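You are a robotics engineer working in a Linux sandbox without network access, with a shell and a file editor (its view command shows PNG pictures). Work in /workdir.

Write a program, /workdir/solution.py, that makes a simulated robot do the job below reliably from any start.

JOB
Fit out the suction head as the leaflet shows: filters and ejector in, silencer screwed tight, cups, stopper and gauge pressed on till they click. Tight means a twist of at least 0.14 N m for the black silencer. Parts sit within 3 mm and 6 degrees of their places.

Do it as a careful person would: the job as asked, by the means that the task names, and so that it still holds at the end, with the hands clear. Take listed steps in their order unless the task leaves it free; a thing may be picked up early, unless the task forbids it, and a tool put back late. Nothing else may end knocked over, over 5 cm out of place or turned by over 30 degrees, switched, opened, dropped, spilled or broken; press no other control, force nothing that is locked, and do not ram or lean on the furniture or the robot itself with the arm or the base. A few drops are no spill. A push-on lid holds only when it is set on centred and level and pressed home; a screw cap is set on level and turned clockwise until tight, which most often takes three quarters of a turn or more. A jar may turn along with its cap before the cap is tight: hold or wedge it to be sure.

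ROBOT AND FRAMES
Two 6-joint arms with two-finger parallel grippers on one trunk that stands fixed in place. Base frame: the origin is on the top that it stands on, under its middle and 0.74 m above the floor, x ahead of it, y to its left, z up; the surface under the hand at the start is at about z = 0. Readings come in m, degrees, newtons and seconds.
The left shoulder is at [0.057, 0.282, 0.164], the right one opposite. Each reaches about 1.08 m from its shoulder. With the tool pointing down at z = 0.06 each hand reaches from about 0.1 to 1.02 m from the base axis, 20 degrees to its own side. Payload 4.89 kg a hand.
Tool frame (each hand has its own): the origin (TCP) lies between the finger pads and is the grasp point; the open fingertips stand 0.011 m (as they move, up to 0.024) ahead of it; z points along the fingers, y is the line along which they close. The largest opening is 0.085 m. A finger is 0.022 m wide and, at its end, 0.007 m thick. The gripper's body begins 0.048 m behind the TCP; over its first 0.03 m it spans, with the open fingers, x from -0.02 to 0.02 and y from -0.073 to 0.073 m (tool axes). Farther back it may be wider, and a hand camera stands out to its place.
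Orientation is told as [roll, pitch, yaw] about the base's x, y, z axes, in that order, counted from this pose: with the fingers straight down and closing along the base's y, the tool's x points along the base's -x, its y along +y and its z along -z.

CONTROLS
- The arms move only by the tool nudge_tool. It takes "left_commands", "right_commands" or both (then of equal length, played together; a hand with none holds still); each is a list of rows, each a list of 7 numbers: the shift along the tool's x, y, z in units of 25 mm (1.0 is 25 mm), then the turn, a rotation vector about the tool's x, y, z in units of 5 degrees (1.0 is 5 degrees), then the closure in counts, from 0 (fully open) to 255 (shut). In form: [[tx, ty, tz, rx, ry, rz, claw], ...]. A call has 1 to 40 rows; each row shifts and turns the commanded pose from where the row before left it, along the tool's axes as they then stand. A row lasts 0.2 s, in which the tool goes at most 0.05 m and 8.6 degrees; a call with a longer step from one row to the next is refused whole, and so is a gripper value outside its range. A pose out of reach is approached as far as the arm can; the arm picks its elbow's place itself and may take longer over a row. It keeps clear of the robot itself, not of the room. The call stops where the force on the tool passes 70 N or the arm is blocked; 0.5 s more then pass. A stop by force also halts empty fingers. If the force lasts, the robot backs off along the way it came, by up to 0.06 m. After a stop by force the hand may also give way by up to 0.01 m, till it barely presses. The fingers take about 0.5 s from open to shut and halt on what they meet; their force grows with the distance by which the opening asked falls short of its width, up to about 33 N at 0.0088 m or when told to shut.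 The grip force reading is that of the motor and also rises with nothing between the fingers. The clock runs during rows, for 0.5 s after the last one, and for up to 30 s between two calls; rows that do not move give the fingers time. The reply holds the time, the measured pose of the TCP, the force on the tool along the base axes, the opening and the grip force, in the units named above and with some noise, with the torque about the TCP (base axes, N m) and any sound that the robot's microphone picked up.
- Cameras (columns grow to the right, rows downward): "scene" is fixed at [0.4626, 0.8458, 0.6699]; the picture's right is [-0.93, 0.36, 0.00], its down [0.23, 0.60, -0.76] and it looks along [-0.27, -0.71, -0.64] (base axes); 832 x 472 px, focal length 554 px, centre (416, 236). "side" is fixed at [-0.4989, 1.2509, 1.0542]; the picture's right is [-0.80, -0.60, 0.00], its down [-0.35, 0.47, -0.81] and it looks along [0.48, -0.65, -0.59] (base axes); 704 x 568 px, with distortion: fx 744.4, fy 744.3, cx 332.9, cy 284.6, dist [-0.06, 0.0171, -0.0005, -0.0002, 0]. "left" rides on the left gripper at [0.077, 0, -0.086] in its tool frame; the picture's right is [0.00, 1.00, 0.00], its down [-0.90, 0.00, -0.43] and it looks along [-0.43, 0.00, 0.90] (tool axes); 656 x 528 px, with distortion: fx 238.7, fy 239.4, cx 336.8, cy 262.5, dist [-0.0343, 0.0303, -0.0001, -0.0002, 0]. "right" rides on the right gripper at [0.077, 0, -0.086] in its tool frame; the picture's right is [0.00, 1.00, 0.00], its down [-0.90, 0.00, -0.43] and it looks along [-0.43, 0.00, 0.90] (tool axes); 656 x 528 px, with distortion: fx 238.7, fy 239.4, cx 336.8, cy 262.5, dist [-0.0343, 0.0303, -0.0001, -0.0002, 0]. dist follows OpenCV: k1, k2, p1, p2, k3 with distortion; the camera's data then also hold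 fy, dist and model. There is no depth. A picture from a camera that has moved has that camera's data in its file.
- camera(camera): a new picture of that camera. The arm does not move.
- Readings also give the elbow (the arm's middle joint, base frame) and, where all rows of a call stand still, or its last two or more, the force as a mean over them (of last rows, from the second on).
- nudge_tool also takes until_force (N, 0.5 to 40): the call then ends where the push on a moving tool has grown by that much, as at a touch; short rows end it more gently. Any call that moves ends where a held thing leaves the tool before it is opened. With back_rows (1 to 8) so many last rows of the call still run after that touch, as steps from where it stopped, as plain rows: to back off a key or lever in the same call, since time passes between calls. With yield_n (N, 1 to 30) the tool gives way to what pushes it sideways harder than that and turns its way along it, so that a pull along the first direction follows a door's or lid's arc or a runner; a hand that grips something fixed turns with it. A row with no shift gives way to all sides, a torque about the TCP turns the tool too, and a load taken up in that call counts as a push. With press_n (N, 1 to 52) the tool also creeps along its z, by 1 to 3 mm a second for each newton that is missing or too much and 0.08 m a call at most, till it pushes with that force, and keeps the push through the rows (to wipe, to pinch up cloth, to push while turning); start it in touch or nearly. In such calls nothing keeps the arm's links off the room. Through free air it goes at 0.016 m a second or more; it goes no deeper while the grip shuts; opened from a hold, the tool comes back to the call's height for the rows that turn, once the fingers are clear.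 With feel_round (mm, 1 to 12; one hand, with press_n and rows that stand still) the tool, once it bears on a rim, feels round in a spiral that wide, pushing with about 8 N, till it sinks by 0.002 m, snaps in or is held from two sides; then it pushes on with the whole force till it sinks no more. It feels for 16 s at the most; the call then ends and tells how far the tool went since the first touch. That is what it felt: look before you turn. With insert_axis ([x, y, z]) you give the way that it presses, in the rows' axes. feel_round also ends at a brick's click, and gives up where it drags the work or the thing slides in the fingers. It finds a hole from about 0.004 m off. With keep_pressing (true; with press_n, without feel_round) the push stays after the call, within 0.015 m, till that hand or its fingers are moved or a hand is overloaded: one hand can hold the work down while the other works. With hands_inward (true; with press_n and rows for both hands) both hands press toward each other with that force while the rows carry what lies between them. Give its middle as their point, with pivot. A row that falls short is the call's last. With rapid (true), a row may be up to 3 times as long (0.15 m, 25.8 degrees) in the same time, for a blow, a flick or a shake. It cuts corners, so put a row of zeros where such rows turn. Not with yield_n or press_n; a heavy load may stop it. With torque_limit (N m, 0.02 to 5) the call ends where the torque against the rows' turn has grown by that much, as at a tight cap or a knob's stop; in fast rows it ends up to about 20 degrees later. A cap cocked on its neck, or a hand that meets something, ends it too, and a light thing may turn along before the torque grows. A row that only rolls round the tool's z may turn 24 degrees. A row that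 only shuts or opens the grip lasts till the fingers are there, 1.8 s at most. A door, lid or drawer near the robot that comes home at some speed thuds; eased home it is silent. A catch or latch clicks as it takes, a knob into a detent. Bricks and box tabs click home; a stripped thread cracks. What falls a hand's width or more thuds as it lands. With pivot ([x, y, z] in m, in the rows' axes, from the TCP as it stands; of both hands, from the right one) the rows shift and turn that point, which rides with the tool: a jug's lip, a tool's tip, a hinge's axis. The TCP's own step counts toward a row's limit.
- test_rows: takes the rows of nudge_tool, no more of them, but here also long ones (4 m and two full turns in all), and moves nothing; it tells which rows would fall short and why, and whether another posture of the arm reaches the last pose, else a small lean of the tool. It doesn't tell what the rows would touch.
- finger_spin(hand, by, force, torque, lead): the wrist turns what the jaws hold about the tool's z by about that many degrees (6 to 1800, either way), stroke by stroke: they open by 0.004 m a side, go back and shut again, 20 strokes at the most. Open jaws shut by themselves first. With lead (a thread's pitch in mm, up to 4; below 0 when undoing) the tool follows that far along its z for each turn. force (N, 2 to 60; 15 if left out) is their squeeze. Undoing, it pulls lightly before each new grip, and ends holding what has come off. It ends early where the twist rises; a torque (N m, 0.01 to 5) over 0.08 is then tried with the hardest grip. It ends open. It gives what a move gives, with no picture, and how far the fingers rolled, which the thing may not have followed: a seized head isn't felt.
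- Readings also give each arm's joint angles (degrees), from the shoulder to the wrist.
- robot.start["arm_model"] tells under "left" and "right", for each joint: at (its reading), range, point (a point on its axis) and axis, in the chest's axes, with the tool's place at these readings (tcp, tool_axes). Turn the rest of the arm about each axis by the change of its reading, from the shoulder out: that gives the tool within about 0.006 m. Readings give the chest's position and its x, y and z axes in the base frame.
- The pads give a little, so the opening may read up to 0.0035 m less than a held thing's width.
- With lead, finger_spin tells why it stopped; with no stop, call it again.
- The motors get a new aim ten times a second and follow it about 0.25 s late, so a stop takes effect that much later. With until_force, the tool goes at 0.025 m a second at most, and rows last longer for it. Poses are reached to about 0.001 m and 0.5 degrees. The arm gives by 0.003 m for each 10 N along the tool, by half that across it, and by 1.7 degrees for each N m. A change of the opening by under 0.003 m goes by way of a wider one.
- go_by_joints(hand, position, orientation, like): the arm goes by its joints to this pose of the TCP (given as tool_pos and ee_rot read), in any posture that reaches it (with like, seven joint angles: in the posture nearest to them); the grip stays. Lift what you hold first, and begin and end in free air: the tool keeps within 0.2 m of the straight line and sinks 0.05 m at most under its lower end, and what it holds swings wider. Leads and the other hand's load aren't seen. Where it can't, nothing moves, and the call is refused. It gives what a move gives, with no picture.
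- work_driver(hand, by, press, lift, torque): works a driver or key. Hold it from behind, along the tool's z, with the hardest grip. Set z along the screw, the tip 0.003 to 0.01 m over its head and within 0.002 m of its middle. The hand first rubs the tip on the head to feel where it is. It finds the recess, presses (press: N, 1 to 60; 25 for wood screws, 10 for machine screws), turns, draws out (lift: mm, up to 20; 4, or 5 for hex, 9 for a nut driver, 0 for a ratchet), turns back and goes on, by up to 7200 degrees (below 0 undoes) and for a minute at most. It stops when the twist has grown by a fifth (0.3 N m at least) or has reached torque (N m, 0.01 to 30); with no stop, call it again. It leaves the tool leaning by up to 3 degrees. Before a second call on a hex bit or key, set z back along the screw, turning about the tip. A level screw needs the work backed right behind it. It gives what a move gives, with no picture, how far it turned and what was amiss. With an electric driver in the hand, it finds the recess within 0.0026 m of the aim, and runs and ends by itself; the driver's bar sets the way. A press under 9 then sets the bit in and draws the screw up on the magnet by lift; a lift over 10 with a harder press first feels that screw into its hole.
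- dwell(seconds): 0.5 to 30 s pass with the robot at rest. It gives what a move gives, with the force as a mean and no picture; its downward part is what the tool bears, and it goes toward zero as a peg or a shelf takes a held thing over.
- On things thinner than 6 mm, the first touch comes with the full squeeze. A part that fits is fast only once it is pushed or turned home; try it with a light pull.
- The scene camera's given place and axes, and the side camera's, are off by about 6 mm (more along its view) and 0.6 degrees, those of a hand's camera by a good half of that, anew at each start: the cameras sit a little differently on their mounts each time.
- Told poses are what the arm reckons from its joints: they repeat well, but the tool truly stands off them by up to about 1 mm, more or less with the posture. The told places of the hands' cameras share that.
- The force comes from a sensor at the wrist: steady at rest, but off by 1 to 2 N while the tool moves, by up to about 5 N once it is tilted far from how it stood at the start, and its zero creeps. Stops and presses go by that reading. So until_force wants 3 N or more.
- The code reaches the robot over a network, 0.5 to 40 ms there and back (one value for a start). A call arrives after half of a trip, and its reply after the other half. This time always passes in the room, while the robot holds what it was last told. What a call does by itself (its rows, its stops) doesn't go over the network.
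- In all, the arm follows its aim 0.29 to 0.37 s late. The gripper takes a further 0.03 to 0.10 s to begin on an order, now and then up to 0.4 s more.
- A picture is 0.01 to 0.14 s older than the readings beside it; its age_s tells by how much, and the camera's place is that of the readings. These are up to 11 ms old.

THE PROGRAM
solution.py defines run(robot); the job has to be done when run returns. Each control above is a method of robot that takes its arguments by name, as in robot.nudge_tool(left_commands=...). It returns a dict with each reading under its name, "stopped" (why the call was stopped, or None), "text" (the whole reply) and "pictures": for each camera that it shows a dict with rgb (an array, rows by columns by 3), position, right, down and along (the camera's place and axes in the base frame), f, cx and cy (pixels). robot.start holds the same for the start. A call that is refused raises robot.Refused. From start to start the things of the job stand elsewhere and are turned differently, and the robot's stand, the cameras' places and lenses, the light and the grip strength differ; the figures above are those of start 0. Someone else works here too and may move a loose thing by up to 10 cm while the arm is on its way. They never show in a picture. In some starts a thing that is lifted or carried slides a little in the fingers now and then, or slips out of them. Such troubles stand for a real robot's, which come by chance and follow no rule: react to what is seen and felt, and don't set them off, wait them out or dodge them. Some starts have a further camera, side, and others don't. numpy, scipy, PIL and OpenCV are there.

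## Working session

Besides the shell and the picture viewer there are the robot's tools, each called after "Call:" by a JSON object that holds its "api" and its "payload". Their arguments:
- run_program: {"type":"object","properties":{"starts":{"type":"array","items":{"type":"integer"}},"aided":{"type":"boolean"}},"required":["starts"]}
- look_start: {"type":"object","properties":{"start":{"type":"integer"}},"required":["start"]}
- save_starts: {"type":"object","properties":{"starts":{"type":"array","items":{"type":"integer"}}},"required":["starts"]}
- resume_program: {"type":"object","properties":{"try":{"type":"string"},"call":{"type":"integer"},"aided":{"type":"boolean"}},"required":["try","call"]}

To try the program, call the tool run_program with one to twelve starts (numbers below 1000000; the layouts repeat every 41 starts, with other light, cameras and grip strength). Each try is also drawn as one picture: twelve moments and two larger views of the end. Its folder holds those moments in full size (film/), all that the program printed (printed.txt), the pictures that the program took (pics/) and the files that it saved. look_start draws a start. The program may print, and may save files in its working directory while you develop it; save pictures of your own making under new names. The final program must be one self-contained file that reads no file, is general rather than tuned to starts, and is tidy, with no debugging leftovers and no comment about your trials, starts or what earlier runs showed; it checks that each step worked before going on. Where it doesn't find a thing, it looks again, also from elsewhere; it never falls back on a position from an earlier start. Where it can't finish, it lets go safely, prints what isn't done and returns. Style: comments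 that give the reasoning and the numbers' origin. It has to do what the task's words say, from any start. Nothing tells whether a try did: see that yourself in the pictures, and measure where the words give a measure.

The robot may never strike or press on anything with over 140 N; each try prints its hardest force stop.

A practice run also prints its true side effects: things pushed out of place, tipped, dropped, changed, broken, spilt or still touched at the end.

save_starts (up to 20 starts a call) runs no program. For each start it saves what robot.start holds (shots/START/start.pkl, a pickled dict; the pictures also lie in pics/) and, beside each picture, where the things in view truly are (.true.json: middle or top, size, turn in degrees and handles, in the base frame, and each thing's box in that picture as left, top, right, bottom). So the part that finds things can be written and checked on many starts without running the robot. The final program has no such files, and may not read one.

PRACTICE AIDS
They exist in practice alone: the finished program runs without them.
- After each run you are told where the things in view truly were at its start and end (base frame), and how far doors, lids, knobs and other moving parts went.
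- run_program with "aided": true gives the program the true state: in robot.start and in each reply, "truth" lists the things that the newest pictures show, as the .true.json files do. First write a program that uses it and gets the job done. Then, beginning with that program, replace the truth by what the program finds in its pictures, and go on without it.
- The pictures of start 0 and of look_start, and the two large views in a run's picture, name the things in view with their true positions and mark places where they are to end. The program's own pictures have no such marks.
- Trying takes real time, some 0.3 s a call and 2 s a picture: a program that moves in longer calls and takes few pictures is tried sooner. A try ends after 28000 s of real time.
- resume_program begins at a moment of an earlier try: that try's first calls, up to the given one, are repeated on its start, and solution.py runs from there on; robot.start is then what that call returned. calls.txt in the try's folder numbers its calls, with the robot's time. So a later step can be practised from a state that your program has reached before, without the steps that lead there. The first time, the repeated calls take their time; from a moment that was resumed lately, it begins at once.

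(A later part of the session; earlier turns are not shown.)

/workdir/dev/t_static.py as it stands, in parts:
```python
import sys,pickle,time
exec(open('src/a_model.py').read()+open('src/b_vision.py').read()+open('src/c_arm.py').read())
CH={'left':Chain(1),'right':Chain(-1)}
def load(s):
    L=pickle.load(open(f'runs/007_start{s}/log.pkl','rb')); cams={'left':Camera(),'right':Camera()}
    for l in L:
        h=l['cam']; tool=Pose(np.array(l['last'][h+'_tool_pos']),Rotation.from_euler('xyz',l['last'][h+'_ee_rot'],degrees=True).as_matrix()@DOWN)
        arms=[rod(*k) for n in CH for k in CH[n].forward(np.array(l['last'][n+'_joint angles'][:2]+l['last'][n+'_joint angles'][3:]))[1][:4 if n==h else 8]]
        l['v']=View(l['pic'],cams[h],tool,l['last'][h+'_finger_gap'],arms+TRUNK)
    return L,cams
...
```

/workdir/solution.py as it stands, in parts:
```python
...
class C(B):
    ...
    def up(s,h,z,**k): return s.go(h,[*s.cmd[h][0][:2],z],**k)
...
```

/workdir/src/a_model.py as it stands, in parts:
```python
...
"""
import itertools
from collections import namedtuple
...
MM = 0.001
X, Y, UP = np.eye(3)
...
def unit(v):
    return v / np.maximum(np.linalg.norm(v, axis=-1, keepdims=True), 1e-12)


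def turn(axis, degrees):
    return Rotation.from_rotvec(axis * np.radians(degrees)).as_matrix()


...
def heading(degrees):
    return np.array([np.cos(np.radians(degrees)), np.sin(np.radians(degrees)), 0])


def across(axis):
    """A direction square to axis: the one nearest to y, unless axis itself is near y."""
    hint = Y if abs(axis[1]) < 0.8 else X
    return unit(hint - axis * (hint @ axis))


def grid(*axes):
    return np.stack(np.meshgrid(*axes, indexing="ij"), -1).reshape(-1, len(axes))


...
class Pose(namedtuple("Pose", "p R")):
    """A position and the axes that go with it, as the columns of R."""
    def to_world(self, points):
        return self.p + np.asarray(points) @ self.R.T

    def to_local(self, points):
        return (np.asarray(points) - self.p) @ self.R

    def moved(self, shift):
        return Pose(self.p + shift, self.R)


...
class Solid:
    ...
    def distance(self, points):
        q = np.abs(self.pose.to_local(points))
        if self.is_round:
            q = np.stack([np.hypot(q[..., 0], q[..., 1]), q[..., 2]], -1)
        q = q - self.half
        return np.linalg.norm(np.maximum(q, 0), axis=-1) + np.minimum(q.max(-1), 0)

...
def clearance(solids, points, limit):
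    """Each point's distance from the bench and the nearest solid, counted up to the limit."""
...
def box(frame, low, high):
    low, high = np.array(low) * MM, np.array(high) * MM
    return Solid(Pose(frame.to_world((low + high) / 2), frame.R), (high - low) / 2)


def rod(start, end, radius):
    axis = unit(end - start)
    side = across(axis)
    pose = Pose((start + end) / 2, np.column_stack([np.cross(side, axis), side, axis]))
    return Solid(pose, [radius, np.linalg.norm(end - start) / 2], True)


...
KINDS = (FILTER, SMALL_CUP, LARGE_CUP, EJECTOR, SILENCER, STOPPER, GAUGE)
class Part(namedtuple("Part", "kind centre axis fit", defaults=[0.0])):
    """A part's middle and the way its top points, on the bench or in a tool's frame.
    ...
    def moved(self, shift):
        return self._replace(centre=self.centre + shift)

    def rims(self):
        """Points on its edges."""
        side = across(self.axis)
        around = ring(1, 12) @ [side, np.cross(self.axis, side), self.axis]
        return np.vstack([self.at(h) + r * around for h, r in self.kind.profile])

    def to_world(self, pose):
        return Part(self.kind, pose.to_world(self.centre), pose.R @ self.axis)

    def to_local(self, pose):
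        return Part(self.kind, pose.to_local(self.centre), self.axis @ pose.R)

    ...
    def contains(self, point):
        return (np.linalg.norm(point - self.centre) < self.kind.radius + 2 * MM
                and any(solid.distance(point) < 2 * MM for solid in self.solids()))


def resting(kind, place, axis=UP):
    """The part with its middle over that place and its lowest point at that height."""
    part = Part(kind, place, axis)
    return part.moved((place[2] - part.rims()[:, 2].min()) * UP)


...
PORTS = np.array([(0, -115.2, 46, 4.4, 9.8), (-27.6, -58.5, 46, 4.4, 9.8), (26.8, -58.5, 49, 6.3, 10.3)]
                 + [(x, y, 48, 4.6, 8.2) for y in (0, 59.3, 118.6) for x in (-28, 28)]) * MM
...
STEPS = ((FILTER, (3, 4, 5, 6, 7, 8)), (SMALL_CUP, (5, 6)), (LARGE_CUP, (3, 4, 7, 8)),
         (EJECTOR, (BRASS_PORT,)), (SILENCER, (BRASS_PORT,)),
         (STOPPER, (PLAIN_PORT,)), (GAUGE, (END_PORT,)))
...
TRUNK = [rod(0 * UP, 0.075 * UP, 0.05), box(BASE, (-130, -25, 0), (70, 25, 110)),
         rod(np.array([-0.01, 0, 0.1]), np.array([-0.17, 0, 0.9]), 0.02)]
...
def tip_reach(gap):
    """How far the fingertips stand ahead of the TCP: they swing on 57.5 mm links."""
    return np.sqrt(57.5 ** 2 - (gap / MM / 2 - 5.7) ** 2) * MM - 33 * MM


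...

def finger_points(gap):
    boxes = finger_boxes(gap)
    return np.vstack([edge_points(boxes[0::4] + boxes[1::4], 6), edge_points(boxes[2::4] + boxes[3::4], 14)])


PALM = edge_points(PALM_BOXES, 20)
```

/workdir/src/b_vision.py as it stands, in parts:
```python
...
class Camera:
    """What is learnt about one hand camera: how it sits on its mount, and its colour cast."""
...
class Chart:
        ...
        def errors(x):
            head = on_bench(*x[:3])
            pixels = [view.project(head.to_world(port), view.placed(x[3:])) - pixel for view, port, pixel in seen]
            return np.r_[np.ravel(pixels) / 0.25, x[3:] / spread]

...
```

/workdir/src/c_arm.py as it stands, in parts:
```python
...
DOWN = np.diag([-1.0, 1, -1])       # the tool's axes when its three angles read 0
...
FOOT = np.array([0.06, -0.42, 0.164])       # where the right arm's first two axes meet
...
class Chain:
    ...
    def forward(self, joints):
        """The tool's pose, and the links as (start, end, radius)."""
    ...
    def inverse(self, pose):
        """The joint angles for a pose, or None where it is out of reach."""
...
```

```bash
cd /workdir; export OMP_NUM_THREADS=1; cat >> src/c_arm.py <<'E'

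    def reach(self, pose):
        """Like inverse, but also None where the hand would come near its own arm."""
        joints = self.inverse(pose)
        if joints is None:
            return None
        links = self.forward(joints)[1]
        own, (middles, radii) = [rod(*link) for link in links[:5]], balls(links[5:])
        near = min(clearance(own, pose.to_world(PALM), 0.03).min() - 0.02,
                   (clearance(own[:3], middles, 0.1) - radii).min() - 0.01)
        return joints if near > 0 else None

    def room(self, path, solids, hand):
        """The least clearance, up to 0.04 m, of the links and these points of the hand on a path."""
        poses, links = zip(*map(self.forward, path))
        middles, radii = balls([link for posture in links for link in posture[2:]])
        points = np.vstack([pose.to_world(hand) for pose in poses])
        return min((clearance(solids, middles, 0.11) - radii).min(), clearance(solids, points, 0.04).min())

    def sweep(self, stops):
        """Joint angles from stop to stop, close enough together for one row each."""
        path = []
        for start, end in zip(stops, stops[1:]):
            poses = [self.forward(joints)[0] for joints in np.linspace(start, end, 9)]
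            count = 8 * max(row_count(a, b, ROW) for a, b in zip(poses, poses[1:]))
            path += list(np.linspace(start, end, int(count) + 2)[1:])
        return path


def balls(links):
    """Middles and radii of balls that fill the links."""
    rows = []
    for start, end, radius in links:
        inset = 0.6 * radius * unit(end - start)
        middles = np.linspace(start + inset, end - inset, int(np.linalg.norm(end - start) / 0.04) + 1)
        rows.append(np.column_stack([middles, np.full(len(middles), radius)]))
    rows = np.vstack(rows)
    return rows[:, :3], rows[:, 3]


ROW = 0.045     # the longest step, a tenth under the limit; 8 degrees go with it


def twist(start, end):
    """The rotation vector from one pose to another, in the first one's axes, in degrees."""
    return Rotation.from_matrix(start.R.T @ end.R).as_rotvec(degrees=True)


def row_count(start, end, step):
    return max(np.linalg.norm(end.p - start.p) / step, np.linalg.norm(twist(start, end)) / 8 * ROW / step)


def line(start, end, step):
    count = int(row_count(start, end, step)) + 1
    spin = twist(start, end)
    return [Pose(start.p + share * (end.p - start.p), start.R @ turn(spin, share))
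            for share in np.arange(1, count + 1) / count]


class Setback(Exception):
    """Something did not work this time, and may be tried again."""


class Arm(Chain):
    """One arm. Each move starts from the measured pose, so errors do not add up."""
    WIDE = 0.085

    def __init__(self, robot, name, side):
        super().__init__(side)
        self.robot, self.name, self.side = robot, name, side
        self.camera = Camera()
        self.head = None            # the head as this arm reckons places
        self.opening = self.WIDE    # what the fingers are told; 0 is the full squeeze
        self.held = None            # the part in the fingers, in the tool's frame
        self.heard = ""
        self.refused = []           # poses that the robot would not take
        # Beside the work and above it, and clear of the right-hand wall.
        self.rest = Pose(np.array([0.40, 0.46 * side, 0.28]), DOWN)
        self.read(robot.start)

    def read(self, reply):
        def reading(key):
            return np.array(reply[f"{self.name}_{key}"])

        self.pose = Pose(reading("tool_pos"), Rotation.from_euler("xyz", reading("ee_rot"), True).as_matrix() @ DOWN)
        self.joints = np.delete(reading("joint angles"), 2)     # the third reading is a dummy
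        self.gap, self.force = float(reading("finger_gap")), reading("wrist_force")
        self.heard += str(reply.get("heard", ""))
        return reply

    def solids(self, joints):
        pose, links = self.forward(joints)
        return [rod(*link) for link in links] + [box(pose, (-56, -75, -125), (102, 75, 25))]

    def hand(self):
        """Points on the gripper, as it is and as it will be, and on what it holds."""
        if self.held:
            return np.vstack([PALM, finger_points(self.gap), self.held.rims()])
        return np.vstack([PALM, finger_points(self.gap), finger_points(self.opening)])

    def rows(self, poses):
        claw = 255 * (1 - self.opening / self.WIDE)
        return [[*map(float, start.to_local(end.p) / 0.025), *map(float, twist(start, end) / 5), float(claw)]
                for start, end in zip([self.pose] + poses, poses)]

    def can_follow(self, poses):
        """Ask the robot. It takes 40 rows, but long ones, so the poses are thinned out."""
        poses = poses[::-(len(poses) // 40 + 1)][::-1]
        reply = self.robot.test_rows(**{self.name + "_commands": self.rows(poses)})
        return not any("fall short" in key for key in reply)

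    def follow(self, poses, **options):
        """Go through the poses; returns whether the call was stopped on the way."""
        rows = self.rows(poses)
        for first in range(0, len(rows), 40):
            reply = self.read(self.robot.nudge_tool(**{self.name + "_commands": rows[first:first + 40]}, **options))
            if reply["stopped"]:
                return True
        return False

    def glide(self, poses):
        """Move through free air. Two more rows at the end let the lagging arm settle."""
        if self.follow(poses + 2 * poses[-1:]) or np.linalg.norm(self.pose.p - poses[-1].p) > 0.015:
            raise Setback(f"the {self.name} arm was stopped on its way")

    def slide(self, goal, step=0.02):
        self.glide(line(self.pose, goal, step))

    def feel(self, goal, force, step):
        """Go straight for the goal, and return whether that force was met before it."""
        return self.follow(line(self.pose, goal, step) + [goal], until_force=force)

    def set_fingers(self, opening):
        self.opening = opening
        self.follow([self.pose])

    def route(self, goal, solids):
        """A clear way to the goal, by the joints: direct, or higher up, or by way of a hub."""
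        hand, end = self.hand(), self.inverse(goal)
        if end is None:
            return None
        margin = min(0.015, 0.7 * self.room([self.joints, end], solids, hand))
        hubs = [[]] + [[Pose(np.array([x, y * self.side, z]), DOWN)]
                       for x, y, z in ((0.34, 0.2, 0.2), (0.40, 0.46, 0.28), (0.34, 0.0, 0.3))]
        for hub, rise in itertools.product(hubs, (0, 0.04, 0.1, 0.18)):
            over = [self.pose.moved(rise * UP), *hub, goal.moved(rise * UP)] if rise else hub
            stops = [self.joints] + [self.reach(pose) for pose in over] + [end]
            if all(stop is not None for stop in stops):
                path = self.sweep(stops)
                if self.room(path, solids, hand) >= margin:
                    poses = [self.forward(joints)[0] for joints in path]
                    if self.can_follow(poses):
                        return poses
        return None

    def travel(self, goal, solids):
        poses = self.route(goal, solids)
        if poses is None:
            self.refused.append(goal)
            raise Setback(f"the {self.name} arm found no clear way")
        self.glide(poses)

    def was_refused(self, pose):
        return any(np.linalg.norm(pose.p - other.p) < 0.03 and np.linalg.norm(twist(pose, other)) < 20
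                   for other in self.refused)
E
cat > src/d_plan.py <<'E'


# ------------------------------------------------------------------ planning

TRAVEL_HEIGHT = 0.1     # for the lowest point in transit; the fitted silencer's top is at 0.079
PLAYS = (14 * MM, 7 * MM)       # how much wider than the part the fingers open; the second if crowded

Plan = namedtuple("Plan", "cost arm hold play pick goal")


def holds(kind, lean, centred):
    """Ways to hold a part that leans so far from the fingers' line, each with its cost.

    A long line of contact keeps the part from turning between the pads.
    """
    axis = np.array([np.sin(np.radians(lean)), 0, -np.cos(np.radians(lean))])
    low, high = kind.grip
    along = np.outer(np.linspace(low - high, high - low, 41) / 2, axis)
    for aside, depth in itertools.product([0] if centred else (0, -4, 4, -7, 7), (3, 4.5, 6, 8, 10, 12)):
        middle = np.array([aside * MM, 0, -depth * MM])
        on_pad = (np.abs((middle + along)[:, 0]) < 10 * MM) & ((middle + along)[:, 2] < -0.5 * MM)
        contact = on_pad.mean() * (high - low)
        if contact > 6 * MM:
            centre = middle + tip_reach(kind.width) * UP + (kind.length - low - high) / 2 * axis
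            yield (max(16 * MM - contact, 0) / (8 * MM)) ** 2 + (aside / 7) ** 2, Part(kind, centre, axis)


def stances(part, lean):
    """The tool's axes all round a part, and what their tilt costs. The pads close about level."""
    level = unit(np.cross(UP, part.axis)) if abs(part.axis[2]) < 0.999 else across(part.axis)
    sides = [turn(part.axis, spin) @ level for spin in range(0, 360, 15)]
    axes = np.array([np.column_stack([np.cross(part.axis, y), y, -part.axis]) @ turn(Y, lean) for y in sides])
    tilts = np.degrees(np.arccos(np.clip(-axes[:, 2, 2], -1, 1)))
    usable = (tilts < 62) & (np.abs(axes[:, 2, 1]) < 0.3)
    return axes[usable], ((tilts / 35) ** 2 + 15 * axes[:, 2, 1] ** 2)[usable]


def lifted(pose, by):
    """The pose raised along the pads' faces, so that they slide past the part."""
    way = UP - pose.R[:, 1] * pose.R[2, 1]
    return pose.moved(way * by / way[2])


def hover(pose, part):
    """The pose above this one at which the fingers and the part are at travelling height."""
    return lifted(pose, TRAVEL_HEIGHT - min(part.rims()[:, 2].min(), pose.p[2] - 0.02))


def crowding(room, wanted):
    """The cost of having less room than wanted."""
    return np.where(room > wanted / 10, 3 * (1 - np.minimum(room / wanted, 1)) ** 2, np.inf)


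class Site:
    """A place at which a part is picked or put, and what it costs each arm to stand there.

    Obstacles rise from the bench, so a gripper that is clear down there is clear above it.
    """

    def __init__(self, part, solids, others, wanted):
        self.part, self.solids, self.others, self.wanted = part, solids, others, wanted
        self.stances, self.postures = {}, {}

    def around(self, lean):
        if lean not in self.stances:
            self.stances[lean] = stances(self.part, lean)
        return self.stances[lean]

    def posture(self, arm, pose):
        """The cost of the arm's links, from down at the part to travelling height."""
        above = hover(pose, self.part)
        path = [arm.reach(pose), arm.reach(above)]
        if path[0] is None or path[1] is None or arm.was_refused(above):
            return np.inf
        room = min(arm.room(path, self.others[arm], PALM), arm.room(path, self.solids, PALM) + 0.01)
        # An unwound wrist and a short reach make for short ways and small errors.
        return (crowding(room, 0.04) * (1 if room > 0.02 else np.inf) + 0.3 * (path[0][5] / 150) ** 2
                + np.linalg.norm(pose.p - FOOT * arm.mirror) ** 2)

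    def best(self, hold, play, arms):
        """For each arm, the least cost of this hold here and the tool's pose for it."""
        lean = round(np.degrees(np.arctan2(hold.axis[0], -hold.axis[2])), 1)
        axes, costs = self.around(lean)
        best = {arm: (np.inf, None) for arm in arms}
        if not len(axes):
            return best
        places = self.part.centre - axes @ hold.centre
        fingers = np.vstack([finger_points(hold.kind.width), finger_points(hold.kind.width + play)])
        for points, wanted in ((fingers, self.wanted), (PALM, 0.015)):
            points = places[:, None] + points @ axes.transpose(0, 2, 1)
            costs = costs + crowding(clearance(self.solids, points, wanted).min(1), wanted)
        for arm, i in itertools.product(arms, np.argsort(costs)):
            if costs[i] < best[arm][0]:
                pose = Pose(places[i], axes[i])
                # Holds differ by too little to matter to the links, so those are checked once.
                if (arm, lean, i) not in self.postures:
                    self.postures[arm, lean, i] = self.posture(arm, pose)
                best[arm] = min(best[arm], (costs[i] + self.postures[arm, lean, i], pose), key=lambda pair: pair[0])
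        return best


def plan_move(source, target, arms, centred=False):
    """The cheapest way to take a part from one site to another in one grip, or None.

    arms gives each arm's own cost. Holds are tried in the order of the least they can cost.
    """
    options = []
    for lean in [0] if centred else range(-180, 180, 15):
        tilts = [site.around(lean)[1] for site in (source, target)]
        if len(tilts[0]) and len(tilts[1]):
            options += [(cost + sum(map(min, tilts)), cost, hold) for cost, hold in holds(source.part.kind, lean, centred)]
    best = Plan(np.inf, *[None] * 5)
    for least, cost, hold in sorted(options, key=lambda option: option[0]):
        if least + 1 > best.cost:       # the links and the crowding hardly ever cost less than 1
            break
        puts = target.best(hold, PLAYS[1], arms)
        able = [arm for arm in arms if cost + puts[arm][0] < best.cost]
        for extra, play in enumerate(PLAYS if able else ()):
            for arm, (pick_cost, pick) in source.best(hold, play, able).items():
                total = cost + extra + pick_cost + puts[arm][0] + arms[arm]
                if total < best.cost:
                    best = Plan(total, arm, hold, play, pick, target.part)
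    return best if best.arm else None
E
python - <<'E'
a=open('src/a_model.py').read()
a=a.replace('''def finger_points(gap):''','''@functools.lru_cache(64)
def finger_points(gap):''').replace("import itertools","import functools\nimport itertools")
open('src/a_model.py','w').write(a)
E
cat > src/e_job.py <<'E'


# ------------------------------------------------------------------- the job

class Bench:
    """What is known of the bench, and the planning that needs it."""
    CREDIBLE = 0.25     # parts fit by 0.3 to 0.9 and shadows seldom by this much

    def __init__(self, arms):
        self.arms = arms
        self.head = None
        self.screens = []       # tall things: walls, leaflet and bin
        self.supports = []      # what parts may lie on: head and trays
        self.loose = []         # parts seen and hunches, the best fitting first
        self.fitted = {}        # by kind and port

    def bounds(self):
        """The corners of the bench top, which reaches 0.65 m to each side of the head."""
        return np.array([0.02, self.head.p[1] - 0.64]), self.head.p[:2] + [0.43, 0.64]

    def seat(self, kind, port, head):
        return resting(kind, head.to_world([*PORTS[port, :2], kind.seat]))

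    def open_ports(self, kind):
        return [port for port in dict(STEPS)[kind] if (kind, port) not in self.fitted]

    def likely(self, kind):
        """The best fitting parts of a kind, no more than are still to be fitted."""
        parts = [part for part in self.loose if part.kind is kind and part.fit > self.CREDIBLE]
        return parts[:len(self.open_ports(kind))]

    def note(self, parts):
        """Take in parts just seen, in the place of those known there."""
        def same(new, old):
            return (new.contains(old.centre) or old.contains(new.centre)) and (new.kind is old.kind or new.fit > 0.5)

        self.loose = [old for old in self.loose if not any(same(new, old) for new in parts)] + parts
        self.loose.sort(key=lambda part: -part.fit)

    def forget(self, part):
        self.loose = [other for other in self.loose if other is not part]

    def solids(self, without=None):
        parts = [part for kind in KINDS for part in self.likely(kind) if not (without and without.contains(part.centre))]
        return (TRUNK + self.screens + self.supports
                + [solid for part in parts + list(self.fitted.values()) for solid in part.solids()])

    def other(self, arm):
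        return self.arms[1 - self.arms.index(arm)]

    def parked(self, arm):
        """The other arm, where it rests while this one works."""
        other = self.other(arm)
        return other.solids(other.inverse(other.rest))

    def site(self, part, without, wanted=7 * MM):
        """wanted is the room for the fingers: less will do where places are known well."""
        return Site(part, self.solids(without), {arm: self.parked(arm) for arm in self.arms}, wanted)

    def plan_fitting(self, part, arms, origin=None):
        """The best way to a free port, or None. A silencer is held on the axis that it turns about."""
        source, plans = self.site(part, origin or part), []
        for port in self.open_ports(part.kind):
            target = self.site(self.seat(part.kind, port, self.head), origin or part, 4 * MM)
            plan = plan_move(source, target, arms, part.kind.fixing == "screw")
            if plan:
                plans.append(plan._replace(goal=port))
                if plan.cost < 5:
                    break
            elif not any(np.isfinite(cost) for cost in source.postures.values()):
                break
        return min(plans, key=lambda plan: plan.cost, default=None)

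    def free_spots(self, near, without):
        """A few places on the bare bench with room to work in, the nearest first."""
        spots = grid(np.arange(0.2, 0.5, 0.02), np.arange(-0.5, 0.5, 0.02), [0])
        room = np.min([solid.distance(spots + 2 * MM * UP) for solid in self.solids(without)], axis=0)
        costs = np.linalg.norm(spots - near, axis=1) + 8 * np.maximum(0.06 - room, 0)
        costs += 3 * np.maximum(0.3 - np.hypot(spots[:, 0] - FOOT[0], np.abs(spots[:, 1]) + FOOT[1]), 0)
        costs[(room < 0.03) | (np.abs(spots[:, 1] - self.head.p[1]) > 0.58)] = np.inf
        for _ in range(5):
            if np.isfinite(costs.min()):
                spot = spots[costs.argmin()]
                costs[np.linalg.norm(spots - spot, axis=1) < 0.08] = np.inf
                yield spot

    def plan_turning(self, part, arms):
        """A way to set the part down elsewhere, standing or else lying, from where it can go on."""
        source, anyone = self.site(part, part), dict.fromkeys(self.arms, 0)
        if not plan_move(source, source, arms):
            return None
        spots = list(self.free_spots(part.centre, part))
        for axes in ([UP], [heading(degrees) for degrees in range(0, 360, 45)]):
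            for spot, axis in itertools.product(spots, axes):
                target = self.site(resting(part.kind, spot, axis), part)
                plan = plan_move(source, target, arms)
                if plan and (self.plan_fitting(target.part, anyone, part) if axis is UP
                             else plan_move(target, self.site(resting(part.kind, spot), part), anyone)):
                    return plan
        return None

    def plan(self, part, arms):
        """A plan whose goal is a port or, where that is awkward or impossible, another place."""
        direct = self.plan_fitting(part, arms)
        if direct and direct.cost < 11:
            return direct
        detour = self.plan_turning(part, arms)
        return detour if detour and (not direct or detour.cost < direct.cost - 1) else direct
E
cat > dev/build.sh <<'E'
#!/bin/bash
# build.sh [dev]: concatenate the sections; with "dev", append the logging layer
cd /workdir; cat src/[a-z]_*.py > /tmp/sol.py
if [ "$1" = dev ]; then cat dev/layer.py >> /tmp/sol.py; fi
python -m py_compile /tmp/sol.py && cp /tmp/sol.py solution.py
E
chmod +x dev/build.sh
python - <<'E'
import json,glob,pickle
S=pickle.load(open('/workdir/shots/6/start.pkl','rb')); print(list(S)[-6:])
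T={}
for f in glob.glob('/workdir/shots/6/pics/*.true.json'):
    d=json.load(open(f)); d=d if isinstance(d,list) else d.get('things',d)
    for t in d: T[t['name'],tuple(t.get('centre',t.get('top',[0])))]=t
for k,t in T.items():
    if t['size'][0]>0.05 or 'gauge' in k[0]: print({a:b for a,b in t.items() if a!='box'})
print(len(T))
E
head -30 dev/list.py
```

```text
['right_joint angles', 'right_elbow', 'chest position', 'chest axes', 'pictures', 'arm_model']
{'name': 'vacuum gauge', 'centre': [0.361, -0.03, 0.017], 'size': [0.04, 0.04, 0.033], 'yaw': 168.0, 'tilt': 0, 'foot_top_z': [0.0, 0.033]}
16
import json,glob,sys,pickle
for s in range(31):
    th={}
    for f in sorted(glob.glob(f'shots/{s}/pics/*.true.json')):
        for t in json.load(open(f))['things']:
            th[(t['name'],tuple(t['centre']))]=t
    d=pickle.load(open(f'shots/{s}/start.pkl','rb'))
    print(s,len(th),list(d['pictures']),d['left_tool_pos'],d['right_tool_pos'],d['chest position'],d['chest axes'][0], d['arm_model']['left']['point'][0],d['arm_model']['right']['point'][0],[ (p['rgb'].shape[:2],p['f']) for p in d['pictures'].values()])
    if len(sys.argv)>1:
      print('   '+'; '.join(f"{t['name'].split()[0]} {t['centre'][0]:.2f},{t['centre'][1]:.2f},{t['centre'][2]*1000:.0f}"+(f" T{t['tilt']}" if t['tilt'] else '') for t in sorted(th.values(),key=lambda t:t['name'])))
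```

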